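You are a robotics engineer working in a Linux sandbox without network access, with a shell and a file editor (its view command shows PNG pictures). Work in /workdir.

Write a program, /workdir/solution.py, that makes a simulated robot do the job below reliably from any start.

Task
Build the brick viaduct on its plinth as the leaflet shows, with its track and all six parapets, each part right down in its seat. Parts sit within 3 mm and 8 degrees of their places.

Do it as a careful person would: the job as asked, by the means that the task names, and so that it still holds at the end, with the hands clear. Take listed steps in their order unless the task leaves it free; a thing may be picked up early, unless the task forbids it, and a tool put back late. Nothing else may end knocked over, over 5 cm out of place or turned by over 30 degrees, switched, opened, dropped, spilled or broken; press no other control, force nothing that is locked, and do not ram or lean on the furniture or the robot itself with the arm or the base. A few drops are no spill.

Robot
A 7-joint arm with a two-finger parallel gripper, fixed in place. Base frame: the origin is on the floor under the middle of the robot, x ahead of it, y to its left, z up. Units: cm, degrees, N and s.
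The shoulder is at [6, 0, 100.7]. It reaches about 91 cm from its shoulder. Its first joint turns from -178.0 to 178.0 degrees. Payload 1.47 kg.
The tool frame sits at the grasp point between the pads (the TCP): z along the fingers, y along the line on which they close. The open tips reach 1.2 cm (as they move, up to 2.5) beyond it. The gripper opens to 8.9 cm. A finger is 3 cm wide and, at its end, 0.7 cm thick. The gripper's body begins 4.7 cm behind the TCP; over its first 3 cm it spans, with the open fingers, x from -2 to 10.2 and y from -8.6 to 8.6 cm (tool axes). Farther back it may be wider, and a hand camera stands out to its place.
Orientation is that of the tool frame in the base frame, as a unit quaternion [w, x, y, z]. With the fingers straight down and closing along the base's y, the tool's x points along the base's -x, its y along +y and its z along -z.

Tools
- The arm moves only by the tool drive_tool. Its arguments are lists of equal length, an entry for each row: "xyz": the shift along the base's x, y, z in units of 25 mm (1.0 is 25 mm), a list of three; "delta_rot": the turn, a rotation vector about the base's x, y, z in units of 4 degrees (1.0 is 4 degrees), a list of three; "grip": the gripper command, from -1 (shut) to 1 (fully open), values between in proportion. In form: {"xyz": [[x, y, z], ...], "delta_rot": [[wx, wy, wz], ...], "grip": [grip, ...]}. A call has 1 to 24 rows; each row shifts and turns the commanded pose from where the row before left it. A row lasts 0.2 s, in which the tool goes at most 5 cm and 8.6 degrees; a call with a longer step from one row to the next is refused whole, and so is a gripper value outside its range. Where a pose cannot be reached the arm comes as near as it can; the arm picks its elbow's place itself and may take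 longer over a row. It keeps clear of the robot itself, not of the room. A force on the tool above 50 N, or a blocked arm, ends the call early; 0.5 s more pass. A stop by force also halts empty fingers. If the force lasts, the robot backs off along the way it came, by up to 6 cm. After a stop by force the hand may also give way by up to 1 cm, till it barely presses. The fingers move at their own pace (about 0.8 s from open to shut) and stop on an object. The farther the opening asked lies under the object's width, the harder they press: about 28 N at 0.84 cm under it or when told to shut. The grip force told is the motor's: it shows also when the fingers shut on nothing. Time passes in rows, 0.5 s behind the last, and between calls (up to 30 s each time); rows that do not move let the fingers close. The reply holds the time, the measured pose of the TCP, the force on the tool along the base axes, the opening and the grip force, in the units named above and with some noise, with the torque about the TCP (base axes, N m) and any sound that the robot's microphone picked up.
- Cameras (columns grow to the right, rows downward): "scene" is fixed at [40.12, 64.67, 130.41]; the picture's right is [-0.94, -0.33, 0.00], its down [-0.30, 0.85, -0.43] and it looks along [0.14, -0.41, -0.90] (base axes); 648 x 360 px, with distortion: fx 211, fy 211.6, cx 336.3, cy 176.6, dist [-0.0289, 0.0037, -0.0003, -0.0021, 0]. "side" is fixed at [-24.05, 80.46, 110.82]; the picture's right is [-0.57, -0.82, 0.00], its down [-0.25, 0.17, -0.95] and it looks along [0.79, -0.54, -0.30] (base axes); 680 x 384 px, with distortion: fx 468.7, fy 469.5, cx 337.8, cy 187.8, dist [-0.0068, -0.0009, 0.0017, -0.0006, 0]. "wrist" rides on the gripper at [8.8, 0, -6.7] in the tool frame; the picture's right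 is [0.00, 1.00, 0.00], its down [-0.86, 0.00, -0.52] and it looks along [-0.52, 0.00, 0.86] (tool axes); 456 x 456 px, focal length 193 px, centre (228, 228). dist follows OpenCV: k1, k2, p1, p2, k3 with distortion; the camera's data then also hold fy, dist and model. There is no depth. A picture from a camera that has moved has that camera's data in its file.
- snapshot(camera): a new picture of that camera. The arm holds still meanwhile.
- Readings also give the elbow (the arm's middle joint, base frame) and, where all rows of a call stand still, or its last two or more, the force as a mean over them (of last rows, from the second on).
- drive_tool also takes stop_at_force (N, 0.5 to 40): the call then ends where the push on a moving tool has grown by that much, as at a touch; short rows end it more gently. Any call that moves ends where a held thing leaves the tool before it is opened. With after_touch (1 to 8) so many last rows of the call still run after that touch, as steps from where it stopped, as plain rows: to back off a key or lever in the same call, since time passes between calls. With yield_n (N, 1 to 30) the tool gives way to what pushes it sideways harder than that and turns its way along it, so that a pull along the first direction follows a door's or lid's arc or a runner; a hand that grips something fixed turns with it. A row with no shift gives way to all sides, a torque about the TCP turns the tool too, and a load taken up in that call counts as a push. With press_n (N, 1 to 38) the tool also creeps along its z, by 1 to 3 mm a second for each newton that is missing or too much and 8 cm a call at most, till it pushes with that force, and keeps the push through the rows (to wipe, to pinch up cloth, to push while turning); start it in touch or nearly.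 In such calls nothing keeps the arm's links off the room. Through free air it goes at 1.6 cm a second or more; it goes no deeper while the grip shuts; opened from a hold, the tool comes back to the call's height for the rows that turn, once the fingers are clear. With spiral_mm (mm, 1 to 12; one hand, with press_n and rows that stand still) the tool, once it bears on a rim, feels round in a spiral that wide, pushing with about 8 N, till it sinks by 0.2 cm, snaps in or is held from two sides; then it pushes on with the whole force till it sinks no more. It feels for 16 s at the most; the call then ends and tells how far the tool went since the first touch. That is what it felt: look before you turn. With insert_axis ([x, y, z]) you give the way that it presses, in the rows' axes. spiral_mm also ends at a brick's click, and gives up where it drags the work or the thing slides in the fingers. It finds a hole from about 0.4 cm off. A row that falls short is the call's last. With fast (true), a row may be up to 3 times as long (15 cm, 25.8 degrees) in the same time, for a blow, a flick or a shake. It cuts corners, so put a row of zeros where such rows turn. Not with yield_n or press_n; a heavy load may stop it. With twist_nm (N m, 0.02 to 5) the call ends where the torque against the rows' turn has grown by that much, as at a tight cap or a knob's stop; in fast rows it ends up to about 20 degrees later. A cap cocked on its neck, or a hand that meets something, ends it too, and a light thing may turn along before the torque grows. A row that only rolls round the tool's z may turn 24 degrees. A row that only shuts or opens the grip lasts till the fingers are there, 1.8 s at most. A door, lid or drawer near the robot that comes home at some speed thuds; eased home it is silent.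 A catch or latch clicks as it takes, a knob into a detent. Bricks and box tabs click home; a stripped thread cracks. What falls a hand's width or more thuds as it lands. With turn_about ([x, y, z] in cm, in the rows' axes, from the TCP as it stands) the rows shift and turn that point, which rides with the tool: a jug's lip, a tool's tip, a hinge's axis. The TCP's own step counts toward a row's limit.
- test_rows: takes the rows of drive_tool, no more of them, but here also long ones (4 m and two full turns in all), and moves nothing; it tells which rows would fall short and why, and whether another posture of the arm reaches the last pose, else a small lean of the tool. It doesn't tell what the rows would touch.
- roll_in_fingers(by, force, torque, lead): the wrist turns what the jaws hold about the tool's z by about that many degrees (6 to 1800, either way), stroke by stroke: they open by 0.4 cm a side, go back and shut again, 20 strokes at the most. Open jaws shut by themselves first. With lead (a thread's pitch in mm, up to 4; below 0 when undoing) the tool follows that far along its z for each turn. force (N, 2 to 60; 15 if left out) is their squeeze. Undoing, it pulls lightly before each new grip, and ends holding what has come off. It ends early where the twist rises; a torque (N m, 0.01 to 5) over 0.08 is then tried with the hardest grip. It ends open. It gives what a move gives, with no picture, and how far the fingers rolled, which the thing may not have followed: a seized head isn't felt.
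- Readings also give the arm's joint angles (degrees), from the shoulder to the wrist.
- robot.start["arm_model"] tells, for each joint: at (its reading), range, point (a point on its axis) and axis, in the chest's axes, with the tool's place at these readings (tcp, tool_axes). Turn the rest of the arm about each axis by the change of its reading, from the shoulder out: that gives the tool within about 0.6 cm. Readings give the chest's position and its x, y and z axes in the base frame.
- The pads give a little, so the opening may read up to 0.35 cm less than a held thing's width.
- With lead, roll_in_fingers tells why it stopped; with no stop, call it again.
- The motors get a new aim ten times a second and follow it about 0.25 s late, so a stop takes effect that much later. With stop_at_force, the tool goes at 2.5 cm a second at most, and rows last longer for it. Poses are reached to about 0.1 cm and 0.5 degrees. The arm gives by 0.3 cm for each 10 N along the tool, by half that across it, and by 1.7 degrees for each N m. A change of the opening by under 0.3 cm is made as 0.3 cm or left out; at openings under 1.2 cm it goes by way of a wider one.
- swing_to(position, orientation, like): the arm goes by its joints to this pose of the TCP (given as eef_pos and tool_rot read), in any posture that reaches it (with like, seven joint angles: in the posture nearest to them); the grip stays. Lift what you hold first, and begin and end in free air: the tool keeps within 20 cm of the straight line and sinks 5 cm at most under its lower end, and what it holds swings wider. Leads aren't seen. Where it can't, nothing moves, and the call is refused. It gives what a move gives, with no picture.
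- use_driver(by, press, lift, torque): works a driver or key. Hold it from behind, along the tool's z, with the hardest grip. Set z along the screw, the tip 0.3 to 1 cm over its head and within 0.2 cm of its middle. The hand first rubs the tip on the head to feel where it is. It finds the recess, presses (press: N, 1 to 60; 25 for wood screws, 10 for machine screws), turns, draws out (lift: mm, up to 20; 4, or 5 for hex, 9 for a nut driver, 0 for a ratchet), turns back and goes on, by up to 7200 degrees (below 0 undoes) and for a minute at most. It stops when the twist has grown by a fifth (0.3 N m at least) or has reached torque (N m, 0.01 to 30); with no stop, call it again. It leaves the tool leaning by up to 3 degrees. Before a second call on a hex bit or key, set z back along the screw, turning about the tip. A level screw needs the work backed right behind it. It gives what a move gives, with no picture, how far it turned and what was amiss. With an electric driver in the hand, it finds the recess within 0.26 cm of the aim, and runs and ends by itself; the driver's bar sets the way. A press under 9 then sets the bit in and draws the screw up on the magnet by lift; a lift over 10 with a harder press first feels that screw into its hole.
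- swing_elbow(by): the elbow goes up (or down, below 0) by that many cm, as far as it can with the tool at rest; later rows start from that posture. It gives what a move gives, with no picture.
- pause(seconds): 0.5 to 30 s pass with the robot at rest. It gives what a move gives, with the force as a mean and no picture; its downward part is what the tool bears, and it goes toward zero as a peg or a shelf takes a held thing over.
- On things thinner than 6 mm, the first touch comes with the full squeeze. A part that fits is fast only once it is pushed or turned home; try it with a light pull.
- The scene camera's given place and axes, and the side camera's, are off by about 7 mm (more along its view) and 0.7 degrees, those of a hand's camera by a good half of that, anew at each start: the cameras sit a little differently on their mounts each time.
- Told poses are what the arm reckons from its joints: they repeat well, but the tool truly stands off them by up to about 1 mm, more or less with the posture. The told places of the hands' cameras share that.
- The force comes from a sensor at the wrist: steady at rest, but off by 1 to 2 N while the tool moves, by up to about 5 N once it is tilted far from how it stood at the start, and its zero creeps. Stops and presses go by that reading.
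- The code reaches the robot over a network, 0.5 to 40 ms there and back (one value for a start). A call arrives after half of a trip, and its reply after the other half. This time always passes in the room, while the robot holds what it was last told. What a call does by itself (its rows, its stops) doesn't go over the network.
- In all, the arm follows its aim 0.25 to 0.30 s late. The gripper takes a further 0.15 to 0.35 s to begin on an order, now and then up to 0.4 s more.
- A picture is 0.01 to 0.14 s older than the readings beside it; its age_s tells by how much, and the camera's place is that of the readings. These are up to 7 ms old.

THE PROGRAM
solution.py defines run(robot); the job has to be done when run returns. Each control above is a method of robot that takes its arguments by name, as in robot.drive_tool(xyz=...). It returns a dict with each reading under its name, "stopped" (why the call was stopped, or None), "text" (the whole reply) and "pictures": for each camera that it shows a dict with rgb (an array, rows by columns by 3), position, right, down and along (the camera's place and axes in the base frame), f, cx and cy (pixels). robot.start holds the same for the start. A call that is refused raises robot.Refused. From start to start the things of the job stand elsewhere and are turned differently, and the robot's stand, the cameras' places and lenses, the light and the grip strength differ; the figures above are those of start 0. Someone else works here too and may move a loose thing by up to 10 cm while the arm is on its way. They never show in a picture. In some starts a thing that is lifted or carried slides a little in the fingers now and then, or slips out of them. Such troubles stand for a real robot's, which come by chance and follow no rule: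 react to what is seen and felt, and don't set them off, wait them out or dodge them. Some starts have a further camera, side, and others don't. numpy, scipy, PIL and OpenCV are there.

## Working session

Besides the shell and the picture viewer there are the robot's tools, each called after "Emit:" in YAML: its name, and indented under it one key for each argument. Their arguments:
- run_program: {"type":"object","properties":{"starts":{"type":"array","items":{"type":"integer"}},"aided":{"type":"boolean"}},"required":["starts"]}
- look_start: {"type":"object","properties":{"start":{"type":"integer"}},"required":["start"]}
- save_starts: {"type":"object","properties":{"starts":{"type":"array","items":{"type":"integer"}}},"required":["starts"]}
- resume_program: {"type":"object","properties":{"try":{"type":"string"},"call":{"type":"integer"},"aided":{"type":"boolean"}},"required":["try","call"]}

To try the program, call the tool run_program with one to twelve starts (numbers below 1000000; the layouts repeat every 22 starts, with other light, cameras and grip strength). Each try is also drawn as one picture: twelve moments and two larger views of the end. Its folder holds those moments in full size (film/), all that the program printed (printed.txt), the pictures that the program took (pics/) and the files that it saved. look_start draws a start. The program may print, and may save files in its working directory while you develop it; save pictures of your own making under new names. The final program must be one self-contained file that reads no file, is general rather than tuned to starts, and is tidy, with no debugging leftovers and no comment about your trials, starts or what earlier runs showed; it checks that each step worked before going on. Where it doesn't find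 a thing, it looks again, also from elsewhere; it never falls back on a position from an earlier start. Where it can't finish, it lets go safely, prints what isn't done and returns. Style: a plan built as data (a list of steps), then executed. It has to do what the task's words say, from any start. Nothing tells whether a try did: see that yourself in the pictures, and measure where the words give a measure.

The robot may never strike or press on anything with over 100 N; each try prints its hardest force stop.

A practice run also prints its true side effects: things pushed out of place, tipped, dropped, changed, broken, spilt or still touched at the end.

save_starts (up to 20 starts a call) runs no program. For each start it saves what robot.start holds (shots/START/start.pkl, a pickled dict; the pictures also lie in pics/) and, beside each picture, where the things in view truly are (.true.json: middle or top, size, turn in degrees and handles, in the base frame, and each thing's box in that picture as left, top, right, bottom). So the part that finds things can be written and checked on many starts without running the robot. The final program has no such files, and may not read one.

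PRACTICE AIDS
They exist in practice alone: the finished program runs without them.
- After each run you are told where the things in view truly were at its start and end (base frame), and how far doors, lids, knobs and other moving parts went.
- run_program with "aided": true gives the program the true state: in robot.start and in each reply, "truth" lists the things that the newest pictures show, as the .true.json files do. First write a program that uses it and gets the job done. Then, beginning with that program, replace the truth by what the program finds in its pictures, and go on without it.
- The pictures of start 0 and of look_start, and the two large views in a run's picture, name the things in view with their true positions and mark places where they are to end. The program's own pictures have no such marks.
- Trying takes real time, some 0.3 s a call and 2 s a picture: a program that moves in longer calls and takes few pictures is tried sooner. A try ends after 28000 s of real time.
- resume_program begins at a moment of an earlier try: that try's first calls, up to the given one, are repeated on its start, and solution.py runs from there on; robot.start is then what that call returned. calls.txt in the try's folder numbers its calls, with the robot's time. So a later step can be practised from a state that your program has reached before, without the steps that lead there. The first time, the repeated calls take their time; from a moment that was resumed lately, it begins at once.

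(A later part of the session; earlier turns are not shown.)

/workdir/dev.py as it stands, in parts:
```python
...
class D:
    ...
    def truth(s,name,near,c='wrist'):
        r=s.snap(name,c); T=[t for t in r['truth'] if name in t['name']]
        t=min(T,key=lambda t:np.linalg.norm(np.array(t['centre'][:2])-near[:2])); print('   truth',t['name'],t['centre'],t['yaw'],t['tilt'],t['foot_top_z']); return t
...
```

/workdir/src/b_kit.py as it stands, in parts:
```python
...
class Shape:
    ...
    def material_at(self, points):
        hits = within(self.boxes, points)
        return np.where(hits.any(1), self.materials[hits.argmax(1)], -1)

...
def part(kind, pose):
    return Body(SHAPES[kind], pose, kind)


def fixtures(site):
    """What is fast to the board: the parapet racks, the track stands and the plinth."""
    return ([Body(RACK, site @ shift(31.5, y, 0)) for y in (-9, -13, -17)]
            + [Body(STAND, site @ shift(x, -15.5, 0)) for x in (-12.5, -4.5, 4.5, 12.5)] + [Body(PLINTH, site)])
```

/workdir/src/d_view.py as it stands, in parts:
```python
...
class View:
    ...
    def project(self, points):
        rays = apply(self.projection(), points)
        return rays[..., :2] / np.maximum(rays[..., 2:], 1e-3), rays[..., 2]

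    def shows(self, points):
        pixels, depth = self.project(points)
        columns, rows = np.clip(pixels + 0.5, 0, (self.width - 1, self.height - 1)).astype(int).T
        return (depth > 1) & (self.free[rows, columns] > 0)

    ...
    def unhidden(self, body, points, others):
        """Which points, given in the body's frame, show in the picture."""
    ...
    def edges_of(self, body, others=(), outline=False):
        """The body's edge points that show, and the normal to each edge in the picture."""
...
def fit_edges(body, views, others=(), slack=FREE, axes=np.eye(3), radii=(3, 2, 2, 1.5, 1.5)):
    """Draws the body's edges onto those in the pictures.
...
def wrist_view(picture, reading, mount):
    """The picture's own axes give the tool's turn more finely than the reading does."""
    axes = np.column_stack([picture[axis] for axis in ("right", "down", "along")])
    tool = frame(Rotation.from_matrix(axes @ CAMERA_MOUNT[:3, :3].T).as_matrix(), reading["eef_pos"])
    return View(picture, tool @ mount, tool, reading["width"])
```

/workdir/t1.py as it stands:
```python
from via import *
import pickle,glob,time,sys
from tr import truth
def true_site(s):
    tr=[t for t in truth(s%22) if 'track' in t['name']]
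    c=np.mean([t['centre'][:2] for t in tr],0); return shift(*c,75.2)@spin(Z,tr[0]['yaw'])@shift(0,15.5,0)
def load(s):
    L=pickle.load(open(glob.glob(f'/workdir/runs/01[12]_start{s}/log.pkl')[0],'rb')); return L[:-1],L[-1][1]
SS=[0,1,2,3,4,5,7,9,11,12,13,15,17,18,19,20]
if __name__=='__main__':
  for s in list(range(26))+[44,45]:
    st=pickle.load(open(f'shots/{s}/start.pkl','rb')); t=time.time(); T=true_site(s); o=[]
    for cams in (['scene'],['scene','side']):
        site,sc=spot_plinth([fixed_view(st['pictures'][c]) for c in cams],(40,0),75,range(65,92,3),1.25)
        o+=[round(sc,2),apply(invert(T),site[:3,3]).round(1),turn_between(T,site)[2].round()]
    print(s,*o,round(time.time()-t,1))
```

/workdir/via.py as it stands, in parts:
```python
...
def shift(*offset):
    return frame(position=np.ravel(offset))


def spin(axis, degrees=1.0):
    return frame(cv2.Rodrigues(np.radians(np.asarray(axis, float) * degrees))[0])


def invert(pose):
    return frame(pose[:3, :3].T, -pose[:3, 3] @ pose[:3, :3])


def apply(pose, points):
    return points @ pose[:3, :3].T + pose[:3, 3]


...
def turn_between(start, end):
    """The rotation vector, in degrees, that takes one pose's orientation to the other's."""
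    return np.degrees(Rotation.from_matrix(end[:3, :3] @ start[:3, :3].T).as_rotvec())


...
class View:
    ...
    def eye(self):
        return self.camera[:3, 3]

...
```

```bash
cd /workdir; cat solution.py; cat lay.py tr.py big.py; python lay.py | cut -c1-260 | head -120
```

```text
import sys; sys.path.insert(0,'/workdir')
from dev import *
def run(robot):
    d=D(robot); T=[t for t in robot.start['truth'] if 'track' in t['name']]
    c=np.mean([t['centre'][:2] for t in T],0); y=T[0]['yaw']; u=np.array([np.cos(np.radians(y)),np.sin(np.radians(y))]); v=np.array([-u[1],u[0]]); c=c+15.5*v
    tm=[0,0,time.time()]
    def view(n,uu,vv,z,az=None,tilts=(31,)):
        xy=c+u*uu+v*vv; a=np.degrees(np.arctan2(xy[1],xy[0]-6)) if az is None else y+az
        for pull in (0,3,6,9,12):
          for t in tilts:
            R=pose(a,t); r=xy-[6,0]; p=np.r_[xy-pull*r/np.linalg.norm(r),z]-R@CAM_P
            w=p-24.7*R[:,2]
            if np.hypot(w[0]-6,w[1])<27: continue
            q=d.arm.best(p,R)
            if q is None or q[3]>160: continue
            t0=time.time()
            try: d.cur=robot.swing_to(position=list(p),orientation=quat(R),like=list(q))
            except robot.Refused as e: print('REF',n,p.round(),str(e)[:100]); continue
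            t1=time.time(); d.snap(n); tm[0]+=t1-t0; tm[1]+=time.time()-t1; return
        print('none',n,uu,vv)
    d.grip(8.89)
    view('cal',0,-6,104,90,(31,20))
    view('cal',10,0,102,0,(0,))
    for uu,vv in((24,-18),(38,-18),(50,-12),(50,4),(37,6),(24,6),(36,-6)): view('B',uu,vv,104,None,(31,20,10,0))
    view('cal',0,4,102,90,(0,))
    view('cal',-10,0,102,180,(0,))
    for uu,vv in((-22,6),(-36,6),(-50,4),(-50,-14),(-36,-18),(-22,-16),(-35,-6)): view('A',uu,vv,106,None,(31,20,10,0))
    d.log.append(('start',robot.start)); d.save(); print(tm[:2],time.time()-tm[2],time.strftime('%X'))
import sys,numpy as np
from tr import truth
for s in range(22):
    T=truth(s); tr=[t for t in T if 'track' in t['name']]
    c=np.mean([t['centre'][:2] for t in tr],0); y=np.radians(tr[0]['yaw']); u=np.array([np.cos(y),np.sin(y)]); v=np.array([-u[1],u[0]]); c=c+15.5*v
    print('--',s,'plinth',c.round(1),tr[0]['yaw'],'r',round(np.hypot(c[0]-6,c[1])))
    o=[]
    for t in T:
        if 'track' in t['name']: continue
        p=np.array(t['centre'][:2])-c
        o.append('%s(%.0f,%.0f,%.1f y%d t%d r%d)'%(t['name'].replace('viaduct ','')[:3],p@u,p@v,t['centre'][2],(t['yaw']-tr[0]['yaw']+180)%360-180,t['tilt'],np.hypot(t['centre'][0]-6,t['centre'][1])))
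    print(' '.join(o))
import json,glob,sys
def truth(s):
    out={}
    for f in glob.glob(f'shots/{s}/pics/*.true.json'):
        for t in json.load(open(f))['things']:
            out[(t['name'],tuple(t['centre']))]=t
    return [out[k] for k in sorted(out)]
if __name__=='__main__':
    for s in sys.argv[1:]:
        print('--',s,[f.split('_')[-1] for f in glob.glob(f'shots/{s}/pics/*.png')])
        for t in truth(s):
            print('  ',t['name'],t['centre'],t['size'],t['yaw'],t['tilt'],t['foot_top_z'],{k:v for k,v in t.items() if k not in('name','centre','size','yaw','tilt','foot_top_z','box')} or '')
import cv2,sys,numpy as np
# big.py out scale cols file[:x0,y0,x1,y1] ...
out,sc,cols=sys.argv[1],float(sys.argv[2]),int(sys.argv[3])
import glob,os
if os.path.exists(out): os.remove(out)
ims=[]
for a in sys.argv[4:]:
    f,*c=a.split(':'); f=sorted(glob.glob(f))[0]; im=cv2.imread(f)
    if c:
        x0,y0,x1,y1=map(int,c[0].split(',')); im=im[y0:y1,x0:x1]
    im=cv2.resize(im,None,fx=sc,fy=sc,interpolation=cv2.INTER_CUBIC if sc>=1 else cv2.INTER_AREA)
    cv2.putText(im,f.split('/')[-1][:-4],(3,12),0,.45,(0,255,255),1)
    ims.append(im)
H=max(i.shape[0] for i in ims);W=max(i.shape[1] for i in ims)
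ims=[cv2.copyMakeBorder(i,0,H-i.shape[0],0,W-i.shape[1],0) for i in ims]
while len(ims)%cols: ims.append(ims[0]*0)
cv2.imwrite(out,np.vstack([np.hstack(ims[i:i+cols]) for i in range(0,len(ims),cols)]))
-- 0 plinth [59.4 31.8] -45.0 r 62
dec(-43,-13,75.7 y71 t22 r54) dec(-32,-15,75.8 y-53 t0 r48) dec(-22,-14,75.8 y90 t0 r46) par(26,-17,76.4 y0 t0 r59) par(26,-13,76.4 y0 t0 r62) par(23,5,76.0 y-108 t0 r75) par(45,-13,74.8 y-85 t0 r76) abu(-41,5,81.6 y135 t0 r69) abu(-25,-1,81.6 y-150 t0 r59) ar
-- 1 plinth [59.4 24.8] -45.0 r 59
dec(-42,-12,75.8 y-12 t0 r48) dec(-30,-14,75.8 y90 t0 r42) dec(-22,-19,75.8 y73 t0 r35) par(26,-17,76.4 y0 t0 r59) par(26,-13,76.4 y0 t0 r62) par(37,-17,76.4 y0 t0 r69) par(39,-11,75.8 y-174 t55 r74) abu(-41,6,81.6 y-66 t0 r64) abu(-26,6,81.6 y112 t0 r61) arc(
-- 2 plinth [52.4 31.8] -45.0 r 56
dec(-45,-13,75.4 y42 t14 r54) dec(-31,-14,75.8 y90 t0 r45) dec(-22,-14,75.8 y90 t0 r42) par(26,-17,76.4 y0 t0 r52) par(37,-17,76.4 y0 t0 r61) par(37,-13,76.4 y0 t0 r63) par(42,-3,76.0 y-39 t0 r74) abu(-33,-4,81.6 y-98 t0 r56) abu(-39,6,81.6 y-117 t0 r67) arc(2
-- 3 plinth [ 49.5 -24.5] -90.0 r 50
dec(-40,-18,75.8 y-4 t0 r29) dec(-30,-14,75.8 y90 t0 r30) dec(-22,-12,75.8 y88 t0 r31) par(26,-17,76.4 y0 t0 r56) par(45,-16,74.8 y68 t0 r74) par(37,-13,76.4 y0 t0 r69) par(26,-13,76.4 y0 t0 r58) abu(-54,-15,76.5 y120 t89 r41) abu(-39,5,81.6 y120 t0 r50) arc(3
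-- 4 plinth [52.4 24.8] -45.0 r 53
dec(-44,-13,75.4 y86 t26 r47) dec(-35,-14,75.8 y13 t0 r40) dec(-22,-14,75.8 y90 t0 r36) par(26,-17,76.4 y0 t0 r52) par(26,-13,76.4 y0 t0 r55) par(46,-18,74.3 y-138 t89 r69) par(45,-5,74.8 y87 t0 r75) abu(-39,-2,81.6 y88 t0 r53) abu(-23,-3,81.6 y-38 t0 r47) arc
-- 5 plinth [55.9 21.2] -45.0 r 54
dec(-40,-17,75.8 y-105 t0 r38) dec(-31,-14,75.8 y90 t0 r37) dec(-22,-14,75.8 y90 t0 r36) par(26,-17,76.4 y0 t0 r56) par(26,-13,76.4 y0 t0 r59) par(37,-17,76.4 y0 t0 r66) par(41,1,76.0 y-35 t0 r79) abu(-23,-5,81.6 y-31 t0 r45) abu(-31,7,81.6 y0 t0 r57) arc(32,-
-- 6 plinth [45.3 38.9] -45.0 r 55
dec(-43,-12,75.8 y67 t0 r60) dec(-31,-20,75.8 y84 t0 r47) dec(-22,-14,75.8 y90 t0 r46) par(26,-17,76.4 y0 t0 r46) par(37,-17,76.4 y0 t0 r53) par(41,-11,76.0 y-1 t0 r60) par(37,-4,76.0 y-97 t0 r63) abu(-30,-10,81.6 y-177 t0 r53) abu(-29,5,81.6 y76 t0 r66) arc(3
-- 7 plinth [45.3 38.9] -45.0 r 55
dec(-40,-15,75.8 y-49 t0 r56) dec(-31,-14,75.8 y90 t0 r51) dec(-22,-14,75.8 y90 t0 r46) par(26,-17,76.4 y0 t0 r46) par(26,-13,76.4 y0 t0 r49) par(37,-13,76.4 y0 t0 r56) par(46,-14,74.8 y63 t0 r61) abu(-39,6,81.6 y0 t0 r72) abu(-22,-1,81.6 y-173 t0 r57) arc(24,
-- 8 plinth [ 49.5 -19.5] -90.0 r 48
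dec(-32,-18,75.8 y-110 t0 r28) dec(-43,-16,75.8 y150 t0 r36) dec(-22,-14,75.8 y90 t0 r29) par(26,-17,76.4 y0 t0 r52) par(47,-17,74.8 y-51 t0 r71) par(26,-13,76.4 y0 t0 r54) par(46,-6,74.8 y-77 t0 r76) abu(-26,-5,81.6 y-6 t0 r38) abu(-32,6,81.6 y75 t0 r51) arc(
-- 9 plinth [52.4 24.8] -45.0 r 53
dec(-40,-20,75.8 y101 t0 r39) dec(-22,-14,75.8 y90 t0 r36) dec(-31,-2,75.8 y96 t0 r50) par(26,-17,76.4 y0 t0 r52) par(26,-13,76.4 y0 t0 r55) par(37,-13,76.4 y0 t0 r64) par(45,-4,74.8 y108 t0 r76) abu(-39,6,81.6 y0 t0 r61) abu(-24,-4,81.6 y86 t0 r47) arc(23,-1,
-- 10 plinth [52.4 31.8] -45.0 r 56
dec(-39,-19,75.8 y-108 t0 r46) dec(-31,-14,75.8 y90 t0 r45) dec(-22,-14,75.8 y90 t0 r42) par(26,-17,76.4 y0 t0 r52) par(26,-13,76.4 y0 t0 r55) par(37,-17,76.4 y0 t0 r61) par(46,-14,74.8 y86 t0 r69) abu(-24,-5,81.6 y-70 t0 r52) abu(-25,7,81.6 y145 t0 r63) arc(3
-- 11 plinth [38.2 38.9] -45.0 r 50
dec(-42,-12,75.8 y74 t0 r60) dec(-31,-14,75.8 y90 t0 r50) dec(-24,-3,75.8 y-2 t0 r55) par(37,-17,76.4 y0 t0 r46) par(32,-11,76.0 y-2 t0 r48) par(37,-13,76.4 y0 t0 r49) par(46,-3,74.8 y135 t0 r63) abu(-31,7,81.6 y0 t0 r66) abu(-24,5,81.6 y155 t0 r62) arc(24,-3,
-- 12 plinth [55.9 21.2] -45.0 r 54
dec(-31,-14,75.8 y90 t0 r37) dec(-40,2,75.8 y-94 t0 r55) dec(-22,-14,75.8 y90 t0 r36) par(26,-17,76.4 y0 t0 r56) par(26,-13,76.4 y0 t0 r59) par(37,-17,76.4 y0 t0 r66) par(45,-5,74.3 y109 t89 r79) abu(-31,7,81.6 y0 t0 r57) abu(-24,-0,81.6 y-9 t0 r50) arc(24,-2,
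-- 13 plinth [52.4 24.8] -45.0 r 53
dec(-43,-17,75.8 y175 t0 r42) dec(-30,-14,75.8 y90 t0 r39) dec(-22,-14,75.8 y90 t0 r36) par(26,-17,76.4 y0 t0 r52) par(37,-17,76.4 y0 t0 r62) par(33,-1,76.0 y-9 t0 r68) par(45,-12,75.1 y168 t87 r71) abu(-38,-2,81.6 y-90 t0 r52) abu(-25,4,81.6 y89 t0 r55) arc(2
-- 14 plinth [54.5  0.5] -90.0 r 49
dec(-22,-14,75.8 y90 t0 r41) dec(-30,-14,75.8 y90 t0 r46) dec(-40,-11,75.8 y174 t0 r55) par(37,-17,76.4 y0 t0 r48) par(26,-17,76.4 y0 t0 r40) par(37,-13,76.4 y0 t0 r51) par(26,-13,76.4 y0 t0 r43) abu(-32,4,81.6 y92 t0 r61) abu(-38,7,81.6 y0 t0 r67) arc(26,-2,7
-- 15 plinth [55.9 21.2] -45.0 r 54
dec(-42,-20,75.8 y-20 t0 r37) dec(-31,-14,75.8 y90 t0 r37) dec(-22,-14,75.8 y90 t0 r36) par(26,-17,76.4 y0 t0 r56) par(37,-17,76.4 y0 t0 r66) par(46,-14,74.8 y78 t0 r75) par(40,-2,76.0 y118 t0 r77) abu(-36,-3,81.6 y-9 t0 r50) abu(-36,5,81.6 y-171 t0 r57) arc(2
-- 16 plinth [45.3 31.8] -45.0 r 51
dec(-44,-20,75.6 y-65 t18 r49) dec(-31,-14,75.8 y90 t0 r44) dec(-23,-12,75.8 y-92 t0 r41) par(26,-17,76.4 y0 t0 r45) par(37,-17,76.4 y0 t0 r54) par(25,-1,76.0 y48 t0 r57) par(37,-13,76.4 y0 t0 r56) abu(-39,6,81.6 y0 t0 r65) abu(-31,7,81.6 y0 t0 r62) arc(25,7,7
-- 17 plinth [48.8 28.3] -45.0 r 51
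dec(-41,-19,75.8 y12 t0 r43) dec(-30,-19,75.8 y-102 t0 r37) dec(-22,-14,75.8 y90 t0 r38) par(26,-13,76.4 y0 t0 r51) par(37,-17,76.4 y0 t0 r58) par(37,-13,76.4 y0 t0 r60) par(37,-4,76.2 y93 t2 r65) abu(-41,7,81.6 y-98 t0 r65) abu(-25,0,81.6 y-52 t0 r52) arc(26,
-- 18 plinth [38.2 38.9] -45.0 r 50
dec(-42,-19,75.8 y10 t0 r56) dec(-22,-19,75.8 y104 t0 r40) dec(-35,-2,75.8 y77 t0 r61) par(26,-17,76.4 y0 t0 r39) par(37,-13,76.4 y0 t0 r49) par(38,-2,76.0 y-96 t0 r58) par(47,-2,74.3 y62 t89 r64) abu(-25,-8,81.6 y92 t0 r51) abu(-31,7,81.6 y0 t0 r66) arc(26,-7
-- 19 plinth [59.4 31.8] -45.0 r 62
dec(-39,-14,75.8 y90 t0 r51) dec(-31,-14,75.8 y90 t0 r48) dec(-21,-14,75.8 y115 t0 r46) par(26,-13,76.4 y0 t0 r62) par(37,-17,76.4 y0 t0 r68) par(37,-13,76.4 y0 t0 r70) par(46,-3,74.9 y144 t95 r83) abu(-40,-3,81.6 y-58 t0 r62) abu(-31,7,81.6 y100 t0 r68) arc(2
-- 20 plinth [48.8 28.3] -45.0 r 51
dec(-31,-14,75.8 y90 t0 r41) dec(-22,-16,75.8 y96 t0 r36) dec(-27,-4,75.8 y152 t0 r49) par(26,-13,76.4 y0 t0 r51) par(37,-17,76.4 y0 t0 r58) par(38,-11,76.0 y171 t0 r62) par(47,-13,74.8 y-62 t0 r68) abu(-42,-17,81.6 y14 t0 r45) abu(-38,7,81.6 y0 t0 r63) arc(32
-- 21 plinth [54.5  0.5] -90.0 r 49
dec(-44,-20,75.5 y34 t15 r53) dec(-32,-16,75.8 y-14 t0 r45) dec(-22,-14,75.8 y90 t0 r41) par(37,-17,76.4 y0 t0 r48) par(26,-17,76.4 y0 t0 r40) par(37,-13,76.4 y0 t0 r51) par(26,-13,76.4 y0 t0 r43) abu(-27,-0,81.6 y-83 t0 r55) abu(-38,7,81.6 y0 t0 r67) arc(46,-
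```

View /workdir/start0/pics/000_scene.png

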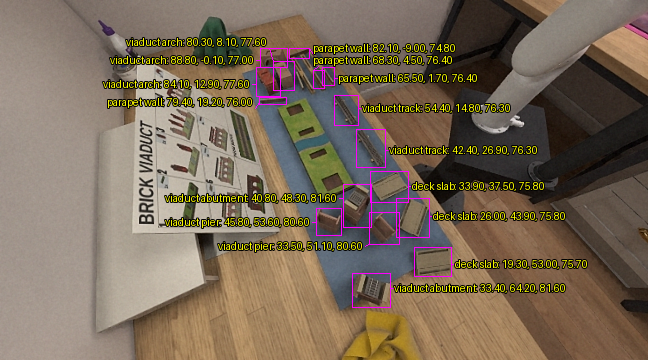

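```bash
cd /workdir; python lay.py | sed 's/^dec.*abu(/abu(/;' | cut -c1-330 | grep -v '^--' | sed 's/^abu([^)]*) //' | cat -n; ls runs/011_start0/pics | head -30; python - <<'E'
import pickle
L=pickle.load(open('runs/011_start0/log.pkl','rb'))
print([l[0] for l in L]); print(L[3][4][:3]); print(L[3][2].keys())
E
```

```text
     1	arc(32,-2,77.6 y0 t0 r74) arc(31,4,77.6 y-174 t0 r79) arc(43,-2,77.0 y-122 t9 r82) pie(-32,-5,80.6 y105 t0 r58) pie(-25,6,80.6 y-47 t0 r66)
     2	arc(32,-2,77.6 y0 t0 r74) arc(26,6,77.6 y0 t0 r76) arc(37,7,77.6 y0 t0 r84) pie(-50,-5,76.4 y101 t90 r58) pie(-38,-2,80.6 y0 t0 r55)
     3	arc(28,-3,77.6 y28 t0 r64) arc(25,7,77.6 y0 t0 r71) arc(37,7,77.6 y0 t0 r77) pie(-53,-4,76.4 y-84 t90 r66) pie(-23,3,80.6 y23 t0 r59)
     4	arc(37,-2,77.6 y159 t0 r74) arc(26,2,77.6 y-84 t0 r68) arc(37,6,77.6 y0 t0 r79) pie(-26,3,80.6 y103 t0 r46) pie(-33,4,80.6 y-4 t0 r48)
     5	arc(31,-2,77.6 y0 t0 r67) arc(26,6,77.6 y0 t0 r69) arc(42,6,77.0 y20 t9 r79) pie(-31,2,80.6 y-18 t0 r54) pie(-26,5,80.6 y-1 t0 r56)
     6	arc(32,-2,77.6 y0 t0 r70) arc(25,7,77.6 y0 t0 r72) arc(47,-7,76.4 y-74 t0 r79) pie(-35,-3,80.6 y-15 t0 r49) pie(-37,8,80.6 y-86 t0 r60)
     7	arc(30,-7,77.6 y-99 t0 r57) arc(25,7,77.6 y0 t0 r66) arc(43,6,77.6 y86 t0 r74) pie(-41,1,80.6 y33 t0 r69) pie(-22,-4,80.6 y149 t0 r55)
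     8	arc(24,-3,77.6 y90 t0 r57) arc(25,7,77.6 y0 t0 r66) arc(46,11,76.4 y107 t0 r80) pie(-38,-4,80.6 y-171 t0 r63) pie(-32,3,80.6 y-157 t0 r66)
     9	arc(30,-2,77.6 y71 t0 r64) arc(40,1,77.6 y42 t0 r73) arc(26,6,77.6 y0 t0 r67) pie(-35,-2,80.6 y1 t0 r44) pie(-24,5,80.6 y-150 t0 r48)
    10	arc(23,-1,77.6 y100 t0 r62) arc(31,-2,77.6 y0 t0 r67) arc(43,6,77.0 y41 t9 r81) pie(-45,-6,79.4 y21 t0 r53) pie(-23,8,80.6 y85 t0 r58)
    11	arc(32,-2,77.6 y0 t0 r67) arc(25,7,77.6 y0 t0 r71) arc(40,0,77.6 y109 t0 r75) pie(-39,2,80.6 y-28 t0 r63) pie(-33,5,80.6 y95 t0 r64)
    12	arc(24,-3,77.6 y13 t0 r50) arc(25,7,77.6 y0 t0 r60) arc(39,5,77.6 y173 t0 r64) pie(-33,-4,80.6 y-93 t0 r59) pie(-40,7,80.6 y0 t0 r72)
    13	arc(24,-2,77.6 y151 t0 r65) arc(25,7,77.6 y0 t0 r72) arc(37,3,77.6 y175 t0 r78) pie(-33,0,80.6 y-92 t0 r51) pie(-23,8,80.6 y-95 t0 r58)
    14	arc(24,-2,77.6 y104 t0 r61) arc(26,6,77.6 y0 t0 r69) arc(41,4,77.6 y82 t0 r78) pie(-41,-9,80.6 y-50 t0 r48) pie(-26,-3,80.6 y166 t0 r48)
    15	arc(26,-2,77.6 y-140 t0 r53) arc(37,6,77.6 y0 t0 r66) arc(26,6,77.6 y0 t0 r60) pie(-37,-19,80.6 y-178 t0 r47) pie(-23,2,80.6 y49 t0 r55)
    16	arc(26,-0,77.6 y-8 t0 r68) arc(25,7,77.6 y0 t0 r72) arc(37,6,77.6 y0 t0 r80) pie(-52,-5,75.0 y19 t90 r55) pie(-24,4,80.6 y93 t0 r54)
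    17	arc(25,7,77.6 y0 t0 r64) arc(42,-4,77.0 y-26 t9 r66) arc(42,9,77.0 y-113 t9 r75) pie(-36,-4,80.6 y44 t0 r55) pie(-26,-2,80.6 y-126 t0 r52)
    18	arc(26,6,77.6 y0 t0 r67) arc(45,-2,77.0 y-156 t9 r73) arc(44,9,77.0 y-6 t9 r80) pie(-37,-5,80.6 y16 t0 r52) pie(-36,1,80.6 y82 t0 r57)
    19	arc(26,-7,77.6 y-99 t0 r48) arc(25,7,77.6 y0 t0 r60) arc(37,6,77.6 y0 t0 r65) pie(-40,-11,80.6 y-108 t0 r59) pie(-22,-3,80.6 y88 t0 r54)
    20	arc(24,-3,77.6 y50 t0 r69) arc(25,7,77.6 y0 t0 r78) arc(39,4,77.6 y135 t0 r83) pie(-45,-17,79.4 y19 t0 r52) pie(-27,-1,80.6 y-180 t0 r60)
    21	arc(32,-2,77.6 y0 t0 r63) arc(26,6,77.6 y0 t0 r67) arc(43,11,76.4 y120 t0 r81) pie(-45,-10,79.4 y-21 t0 r53) pie(-37,-13,80.6 y6 t0 r45)
    22	arc(46,-12,76.4 y79 t0 r58) arc(35,-1,77.6 y-147 t0 r58) arc(24,3,77.6 y111 t0 r56) pie(-21,0,80.6 y-8 t0 r53) pie(-24,8,80.6 y95 t0 r61)
000_scene.json
000_scene.png
000_side.json
000_side.png
000_wrist.json
000_wrist.png
004_wrist.json
004_wrist.png
006_wrist.json
006_wrist.png
009_wrist.json
009_wrist.png
011_wrist.json
011_wrist.png
013_wrist.json
013_wrist.png
016_wrist.json
016_wrist.png
018_wrist.json
018_wrist.png
020_wrist.json
020_wrist.png
022_wrist.json
022_wrist.png
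025_wrist.json
025_wrist.png
027_wrist.json
027_wrist.png
030_wrist.json
030_wrist.png
['cal', 'cal', 'B', 'B', 'B', 'B', 'B', 'B', 'B', 'cal', 'cal', 'A', 'A', 'A', 'A', 'A', 'A', 'A', 'start']
[{'name': 'viaduct abutment', 'centre': [33.4, 64.2, 81.6], 'size': [4.0, 5.2, 12.9], 'yaw': 90.0, 'tilt': 0, 'foot_top_z': [75.2, 88.1]}, {'name': 'viaduct pier', 'centre': [33.5, 51.1, 80.6], 'size': [2.0, 4.9, 10.9], 'yaw': 60.0, 'tilt': 0, 'foot_top_z': [75.2, 86.1]}, {'name': 'viaduct track', 'centre': [42.4, 26.9, 76.3], 'size': [13.5, 2.5, 0.8], 'yaw': -45.0, 'tilt': 0, 'foot_top_z': [75.9, 76.7]}]
dict_keys(['position', 'right', 'down', 'along', 'f', 'cx', 'cy', 'age_s', 'rgb'])
```

```bash
cd /workdir; cat > mont.py <<'E'
from t1 import *
s=int(sys.argv[1]); L,st=load(s); names=sys.argv[2].split(',')
ims=[l[2]['rgb'][...,::-1] for l in L if l[0] in names]
while len(ims)%4: ims.append(ims[0]*0)
cv2.imwrite('v/m.png',np.vstack([np.hstack(ims[i:i+4]) for i in range(0,len(ims),4)]))
E
python mont.py 1 B
```

```text
(no output)
```

View /workdir/v/m.png

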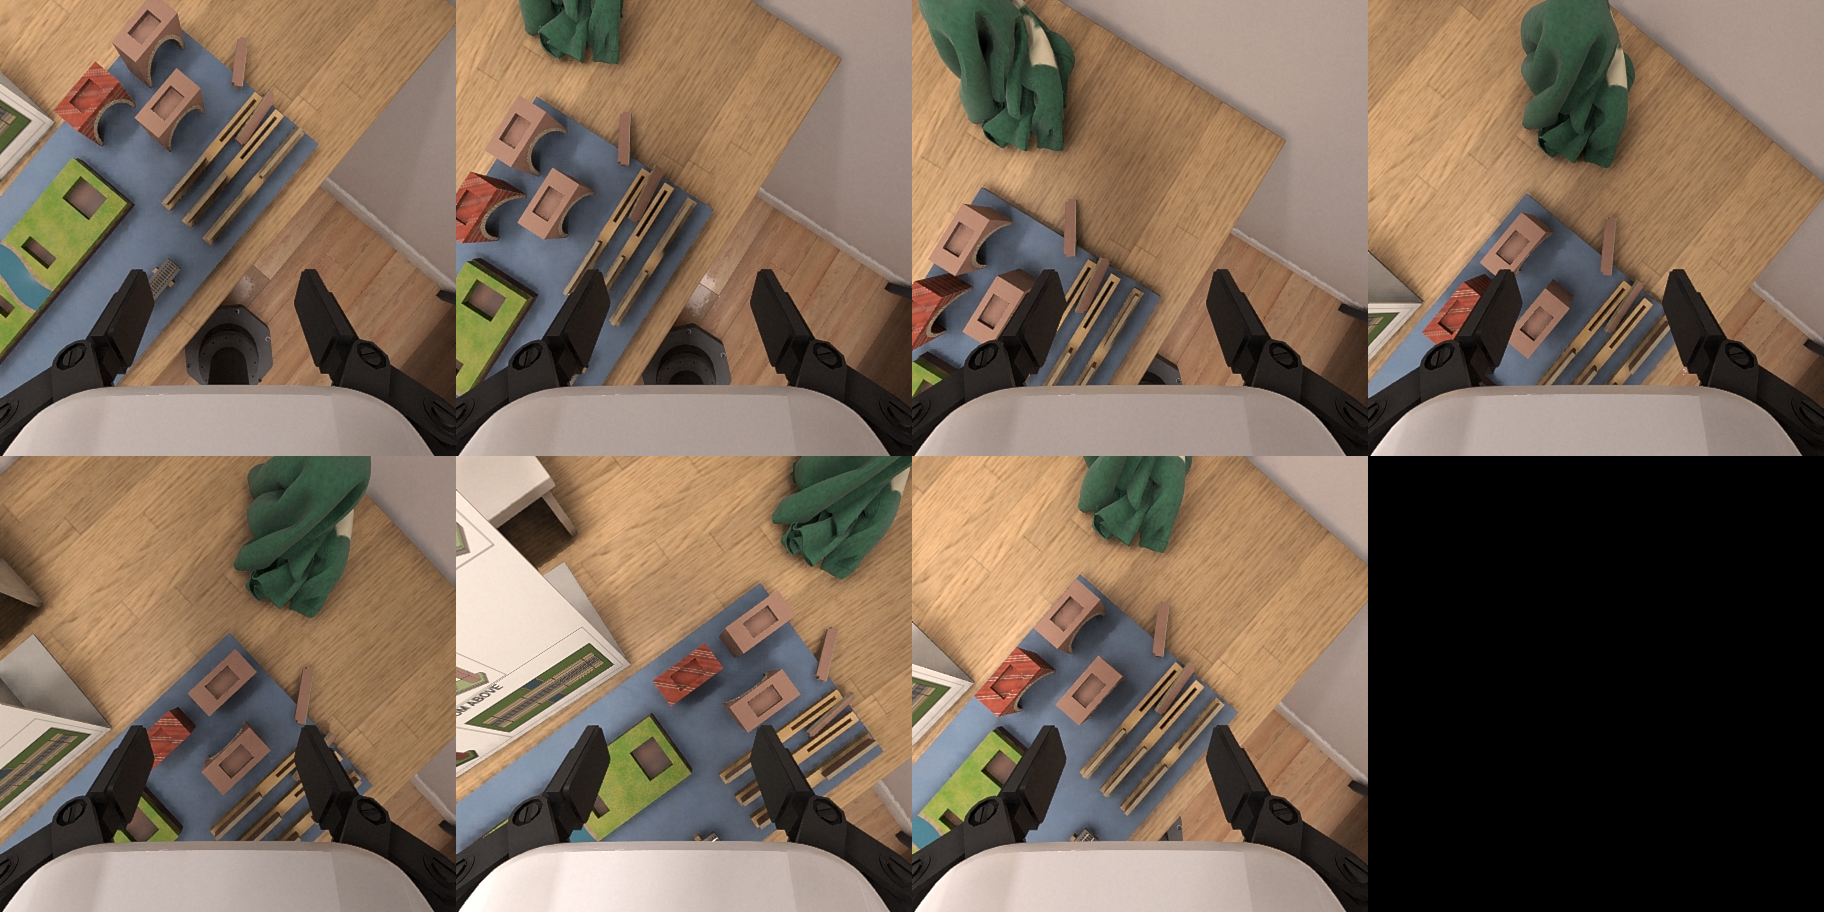

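```bash
cd /workdir; cat > t4.py <<'E'
from t1 import *
C=pickle.load(open('cal.pkl','rb'))
KN={'viaduct abutment':'abutment','viaduct pier':'pier','viaduct arch':'arch','deck slab':'deck','viaduct track':'track','parapet wall':'parapet'}
def tparts(T,upright=True):
    out=[]
    for t in T:
        if t['name'] not in KN or (upright and t['tilt']>1): continue
        k=KN[t['name']]; out.append(part(k,shift(*t['centre'][:2],t['foot_top_z'][0])@spin(Z,t['yaw'])))
    return out
def views(s,names='A B cal'.split()):
    L,st=load(s); site,mount=C[s]; V=[]
    for l in L:
        if l[0] in names:
            v=wrist_view(l[2],l[3],mount); v.rgb=l[2]['rgb']; V.append(v)
    return V,site
def draw(v,bodies,sc=2,crop=None,others=()):
    im=cv2.resize(v.rgb[...,::-1],None,fx=sc,fy=sc,interpolation=cv2.INTER_CUBIC)
    for b in bodies:
        p,_,_=v.edges_of(b,[o for o in list(bodies)+list(others) if o is not b])
        for x,y in (v.project(apply(b.pose,p))[0]+.5)*sc-.5: cv2.circle(im,(int(x*8),int(y*8)),8,(0,255,255) if b.kind else (255,255,0),-1,cv2.LINE_AA,3)
    if crop is not None:
        c=(v.project(crop[0])[0]*sc).astype(int); r=int(crop[1]*sc); im=cv2.copyMakeBorder(im,2000,2000,2000,2000,0)[c[1]-r+2000:c[1]+r+2000,c[0]-r+2000:c[0]+r+2000]
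    return im
def show(ims,cols=3,name='v/m.png'):
    ims=list(ims)
    while len(ims)%cols: ims.append(ims[0]*0)
    cv2.imwrite(name,np.vstack([np.hstack(ims[i:i+cols]) for i in range(0,len(ims),cols)]))
if __name__=='__main__':
    s=int(sys.argv[1]); V,site=views(s); P=tparts(truth(s)); F=fixtures(site)
    Q=[]
    for b in P:
        q,su=fit_edges(b,V,[o for o in P if o is not b]+F); Q.append(q); d=invert(b.pose)@q.pose
        print(b.kind,d[:3,3].round(2),turn_between(np.eye(4),d).round(1),round(su,2))
    show([draw(V[i],Q+F,3,(apply(site,np.array([u,-3,4])),100)) for i,u in((2,30),(7,30),(8,30),(11,-30),(15,-30),(17,-30))])
E
python t4.py 5
```

```text
deck [0.   0.06 0.07] [ 0.1 -0.6 -0.1] 0.53
deck [-0.04  0.16 -0.07] [ 2.8  0.5 -0.3] 0.64
deck [-0.02  0.12 -0.03] [ 3.2  0.4 -0.3] 0.64
parapet [0.1  0.01 0.07] [-1.1 -0.3 -0.1] 0.88
parapet [0.02 0.08 0.12] [ 2.  -0.4 -0.1] 0.7
parapet [-0.01  0.03  0.06] [-0.6  0.3  0.1] 0.85
parapet [ 0.02 -0.02 -0.01] [-0.8  0.1 -0.5] 0.79
abutment [0.01 0.1  0.06] [0.1 0.  0.3] 0.69
abutment [0.05 0.03 0.03] [-0.  -0.  -0.2] 0.61
arch [0.05 0.06 0.  ] [ 0.1  0.1 -0. ] 0.8
arch [ 0.04 -0.02  0.  ] [-0.1  0.5  0.5] 0.8
arch [ 0.04  0.04 -0.05] [-0.1 -0.3 -0.1] 0.77
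pier [-0.01  0.08  0.03] [-0.  -0.  -0.1] 0.72
pier [-0.06  0.11 -0.  ] [ 0.3 -0.2  0.2] 0.7
track [ 0.04 -0.06 -0.09] [-3.   0.5 -0.2] 0.65
track [-0.06  0.04 -0.03] [-0.2  0.  -0. ] 0.67Traceback (most recent call last):
  File "/workdir/t4.py", line 34, in <module>
    show([draw(V[i],Q+F,3,(apply(site,np.array([u,-3,4])),100)) for i,u in((2,30),(7,30),(8,30),(11,-30),(15,-30),(17,-30))])
               ~^^^
IndexError: list index out of range
```

View /workdir/v/m.png

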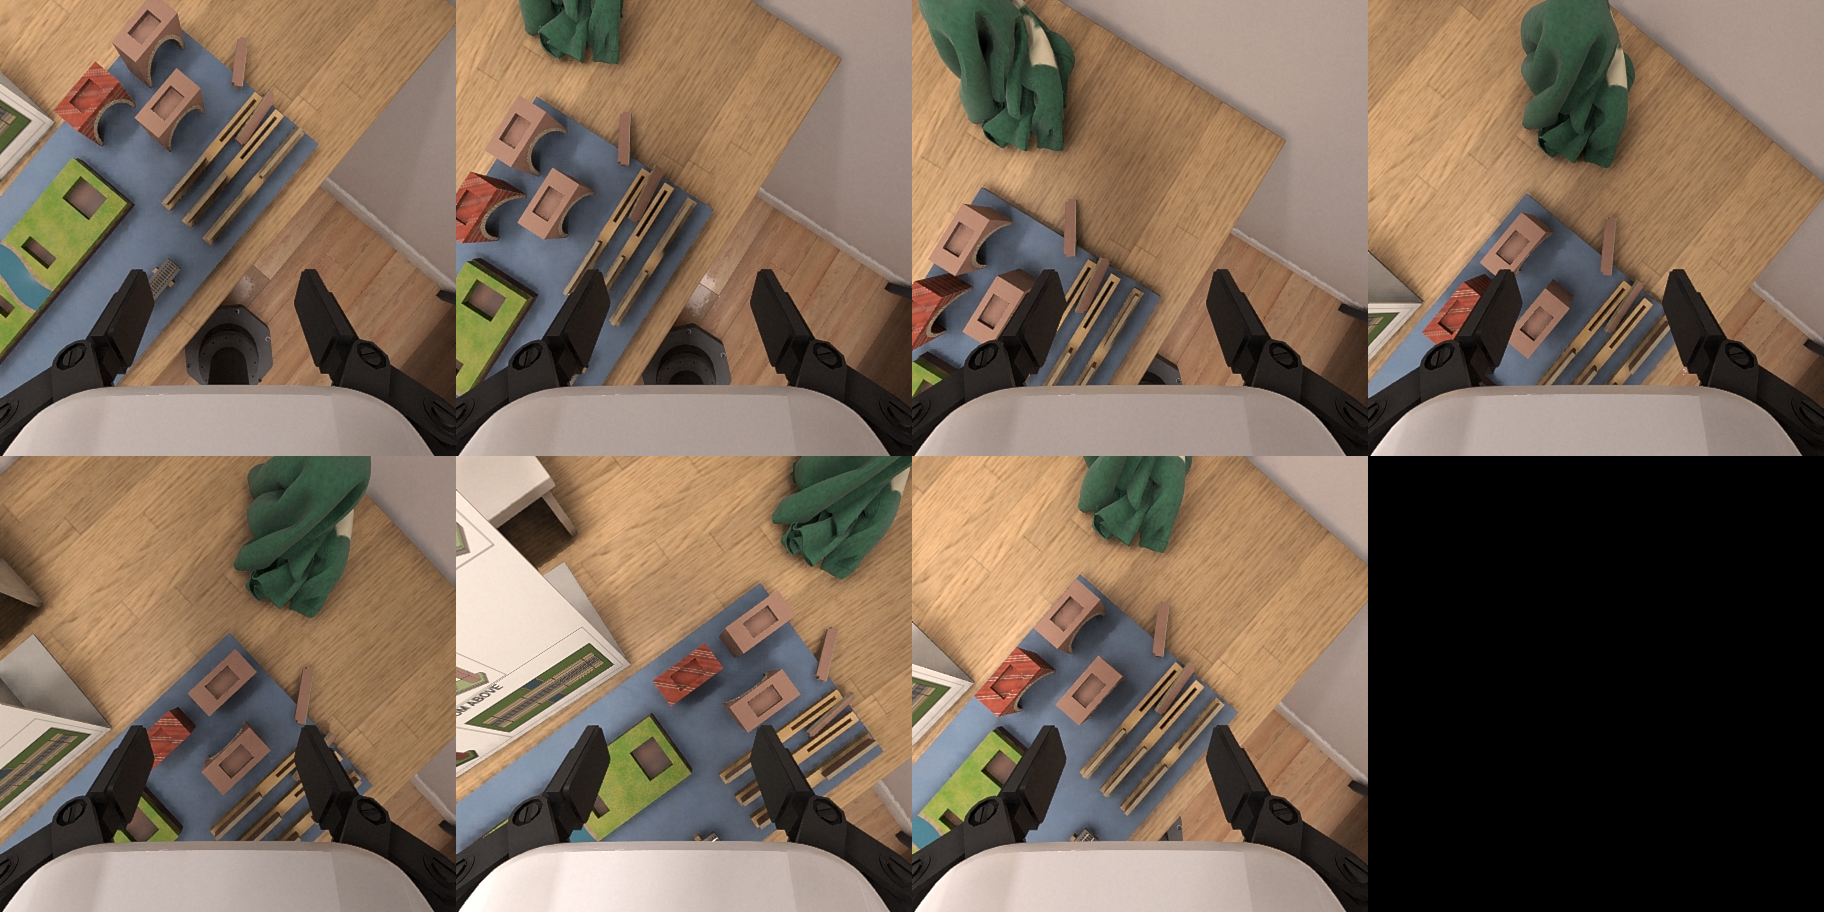

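```bash
cd /workdir; sed -i 's/(15,-30),(17,-30)/(14,-30),(-1,-30)/' t4.py; python t4.py 5 >/dev/null
```

```text
(no output)
```

View /workdir/v/m.png

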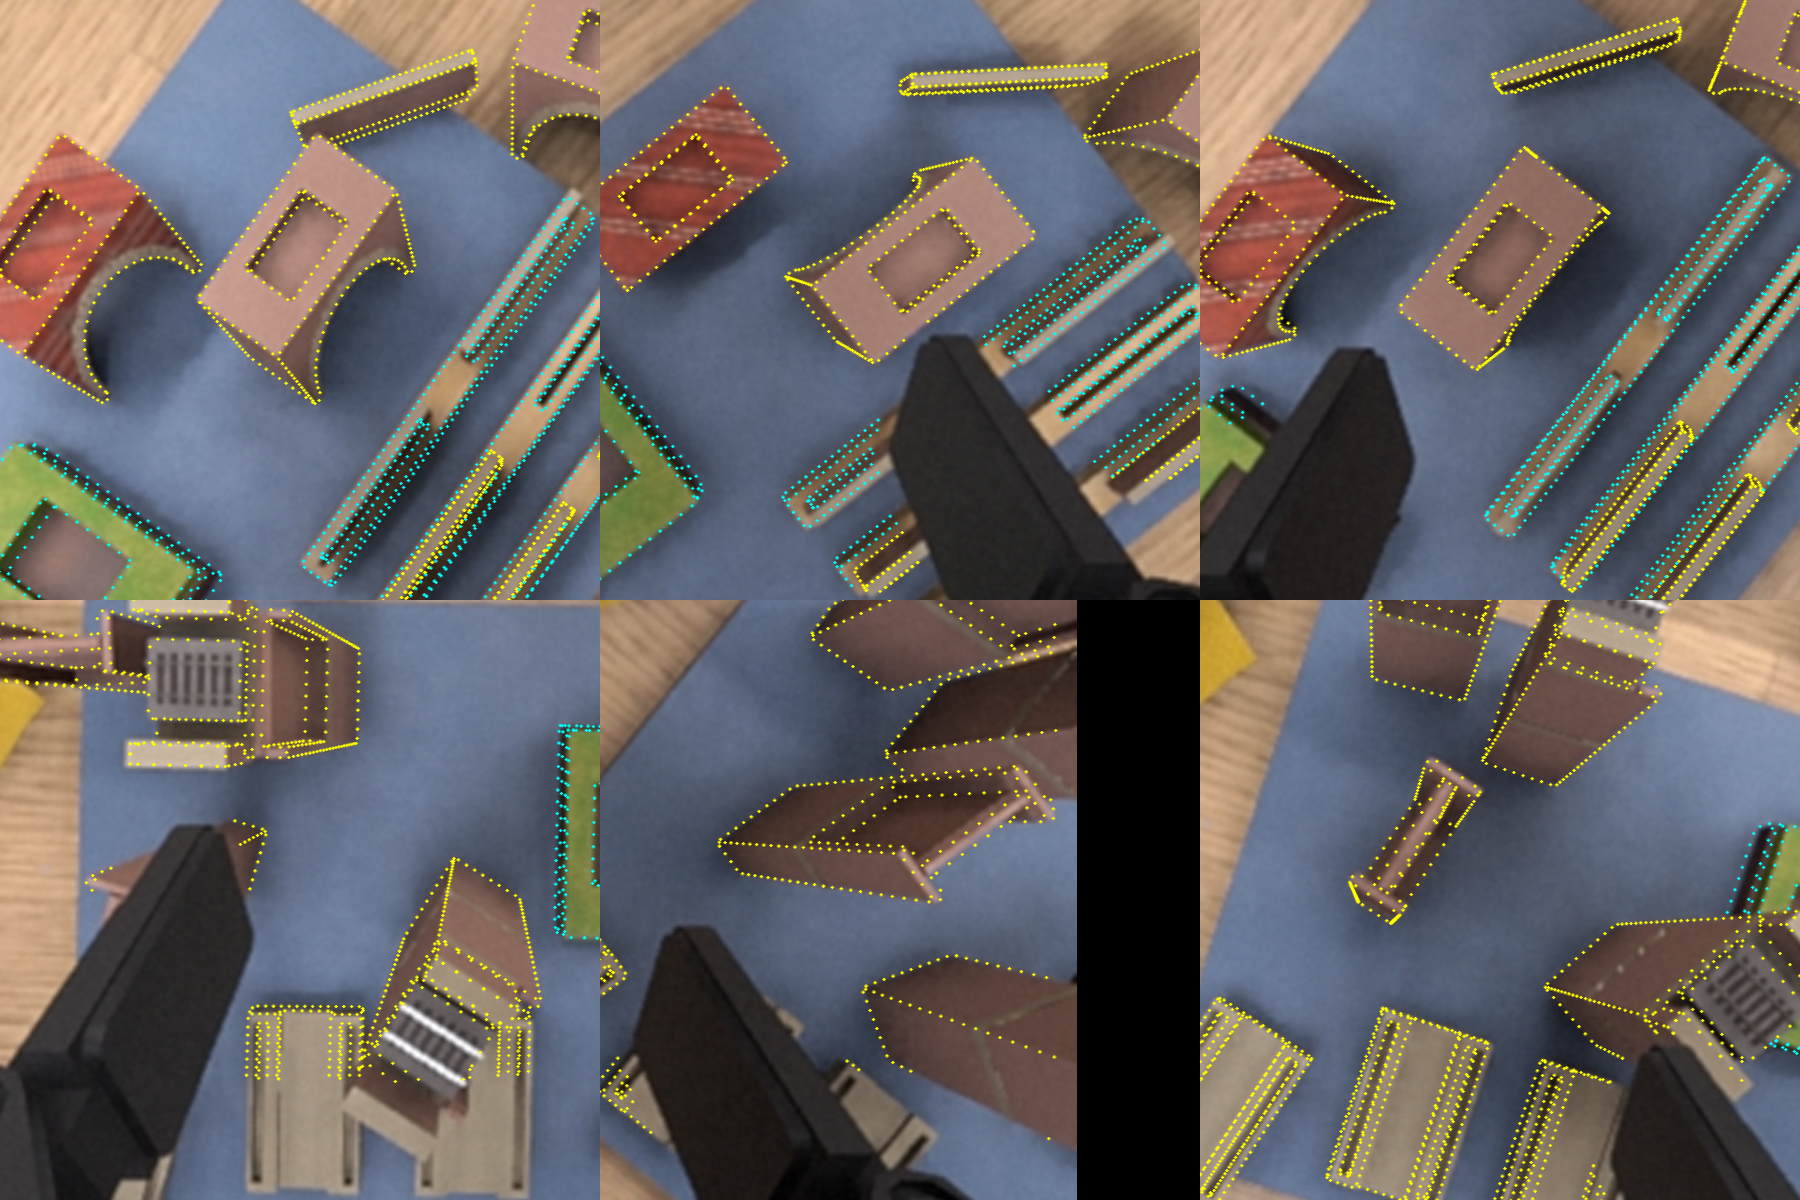

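```bash
cd /workdir; cat > t5.py <<'E'
from t4 import *
R={}
for s in SS:
    V,site=views(s); P=tparts(truth(s)); F=fixtures(site)
    P=[fit_edges(b,V,[o for o in P if o is not b]+F,slack=LEVEL)[0] for b in P]
    D={}
    for v in V:
        for b in P+F:
            pts,nrm,mat,_=b.shape.skin
            ok=v.unhidden(b,pts+.02*nrm,[o for o in P+F if o is not b])
            for d in (X,-X,Y,-Y,Z,-Z):
                q=pts+.15*d*(1-np.abs(nrm))-.01*nrm; ok&=b.shape.material_at(q)==mat
            px=(v.project(apply(b.pose,pts[ok]))[0]+.5).astype(int)
            for (x,y),m,n in zip(px,mat[ok],nrm[ok]): D.setdefault((b.kind if m!=STONE or b.kind=='deck' else 'x',int(m),int(n[2]>.5)),[]).append((v.chroma[y,x],v.tone[y,x,1]**2-8))
        for key,pts in (('board',[(u,w,0) for u in range(-17,18,2) for w in (-11,-9,-7,7,9)]),('table',[(u,w,-1.2) for u in (-49,-47,-45,45,47,49) for w in range(-22,12,2)])):
            w=apply(site,np.array(pts,float)); w=w[v.shows(w)]
            for x,y in (v.project(w)[0]+.5).astype(int): D.setdefault(key,[]).append((v.chroma[y,x],v.tone[y,x,1]**2-8))
    R[s]={k:np.array(x) for k,x in D.items()}
pickle.dump(R,open('col.pkl','wb'))
E
python t5.py; cat > t6.py <<'E'
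import pickle,numpy as np
R=pickle.load(open('col.pkl','rb'))
med=lambda c:np.median(c.real)+1j*np.median(c.imag)
for s in R: print(s,np.round(med(R[s]['board'][:,0]),2),np.round(med(R[s]['table'][:,0]),2),np.round(med(R[s]['table'][:,0])-med(R[s]['board'][:,0]),2),np.median(R[s]['board'][:,1].real).round(),np.median(R[s]['table'][:,1].real).round())
for k in sorted(set(k for s in R for k in R[s]),key=str):
    o=[];sp=[];br=[]
    for s in R:
        if k in R[s] and len(R[s][k])>10:
            b,t=med(R[s]['board'][:,0]),med(R[s]['table'][:,0]); c=R[s][k][:,0]
            z=(c-t)/abs(t-b)*.76; o.append(med(z)); sp.append(1.48*med(abs((z-o[-1]).real)+1j*abs((z-o[-1]).imag))); br.append(np.median(R[s][k][:,1].real)/np.median(R[s]['table'][:,1].real))
    if o: o=np.array(o); print(k,len(o),np.round(o.mean(),2),'between',o.real.std().round(3),o.imag.std().round(3),'within',np.round(np.mean(sp),3),'bright',np.mean(br).round(2))
E
python t6.py
```

```text
0 (-0.12-0.13j) (0.24+0.31j) (0.36+0.45j) 129.0 130.0
1 (-0.09-0.12j) (0.26+0.33j) (0.35+0.45j) 118.0 126.0
2 (-0.15-0.15j) (0.2+0.3j) (0.35+0.45j) 120.0 128.0
3 (-0.12-0.16j) (0.24+0.3j) (0.36+0.46j) 89.0 98.0
4 (-0.14-0.17j) (0.21+0.28j) (0.35+0.44j) 116.0 119.0
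5 (-0.13-0.2j) (0.21+0.23j) (0.34+0.43j) 120.0 137.0
7 (-0.14-0.14j) (0.21+0.3j) (0.35+0.44j) 127.0 129.0
9 (-0.09-0.12j) (0.28+0.34j) (0.37+0.46j) 96.0 99.0
11 (-0.09-0.13j) (0.25+0.32j) (0.35+0.45j) 105.0 118.0
12 (-0.1-0.11j) (0.25+0.35j) (0.35+0.46j) 107.0 121.0
13 (-0.09-0.08j) (0.26+0.38j) (0.36+0.46j) 103.0 115.0
15 (-0.11-0.1j) (0.24+0.36j) (0.35+0.46j) 100.0 114.0
17 (-0.07-0.09j) (0.29+0.36j) (0.36+0.45j) 104.0 104.0
18 (-0.14-0.12j) (0.21+0.33j) (0.35+0.45j) 110.0 127.0
19 (-0.12-0.19j) (0.24+0.26j) (0.36+0.45j) 107.0 112.0
20 (-0.08-0.11j) (0.27+0.34j) (0.35+0.45j) 110.0 113.0
('abutment', 1, 0) 15 (-0.17-0.25j) between 0.011 0.021 within (0.034+0.056j) bright 0.64
('abutment', 1, 1) 16 (-0.19-0.31j) between 0.008 0.006 within (0.023+0.021j) bright 0.73
('abutment', 2, 0) 16 (0.08-0.18j) between 0.011 0.011 within (0.074+0.065j) bright 0.54
('abutment', 2, 1) 16 (0.08-0.19j) between 0.008 0.012 within (0.04+0.034j) bright 0.5
('arch', 2, 0) 16 (0.12-0.18j) between 0.066 0.02 within (0.163+0.094j) bright 0.47
('arch', 2, 1) 16 (0.13-0.19j) between 0.122 0.018 within (0.094+0.026j) bright 0.83
('deck', 3, 0) 16 (-0.15-0.14j) between 0.006 0.006 within (0.043+0.082j) bright 0.72
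('deck', 3, 1) 16 (-0.15-0.12j) between 0.005 0.003 within (0.014+0.015j) bright 1.05
('parapet', 2, 0) 16 (0.01-0.05j) between 0.023 0.016 within (0.089+0.074j) bright 0.53
('pier', 2, 0) 16 (0.08-0.19j) between 0.014 0.014 within (0.079+0.072j) bright 0.51
('pier', 2, 1) 16 (0.07-0.19j) between 0.012 0.007 within (0.043+0.034j) bright 0.52
('track', 1, 0) 16 (-0.24-0.36j) between 0.007 0.008 within (0.07+0.083j) bright 0.56
('track', 1, 1) 16 (-0.19-0.32j) between 0.008 0.006 within (0.032+0.024j) bright 0.66
('x', 3, 0) 16 (-0.07-0.13j) between 0.021 0.015 within (0.062+0.048j) bright 0.67
('x', 3, 1) 16 (-0.15-0.14j) between 0.008 0.01 within (0.024+0.031j) bright 1.04
(None, 2, 0) 16 (-0.32-0.35j) between 0.028 0.022 within (0.112+0.187j) bright 0.4
(None, 2, 1) 16 (-0.02-0.21j) between 0.01 0.009 within (0.083+0.095j) bright 0.56
(None, 5, 0) 16 (-0.09-0.12j) between 0.015 0.027 within (0.081+0.15j) bright 0.58
(None, 5, 1) 16 (-0.04+0j) between 0.007 0.008 within (0.043+0.079j) bright 0.98
(None, 6, 0) 16 (-0.37+0.47j) between 0.008 0.043 within (0.086+0.278j) bright 0.56
(None, 6, 1) 16 (-0.44+0.55j) between 0.005 0.01 within (0.071+0.091j) bright 1.1
board 16 (-0.47-0.6j) between 0.005 0.004 within (0.014+0.013j) bright 0.93
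table 16 0j between 0.0 0.0 within (0.031+0.047j) bright 1.0
```

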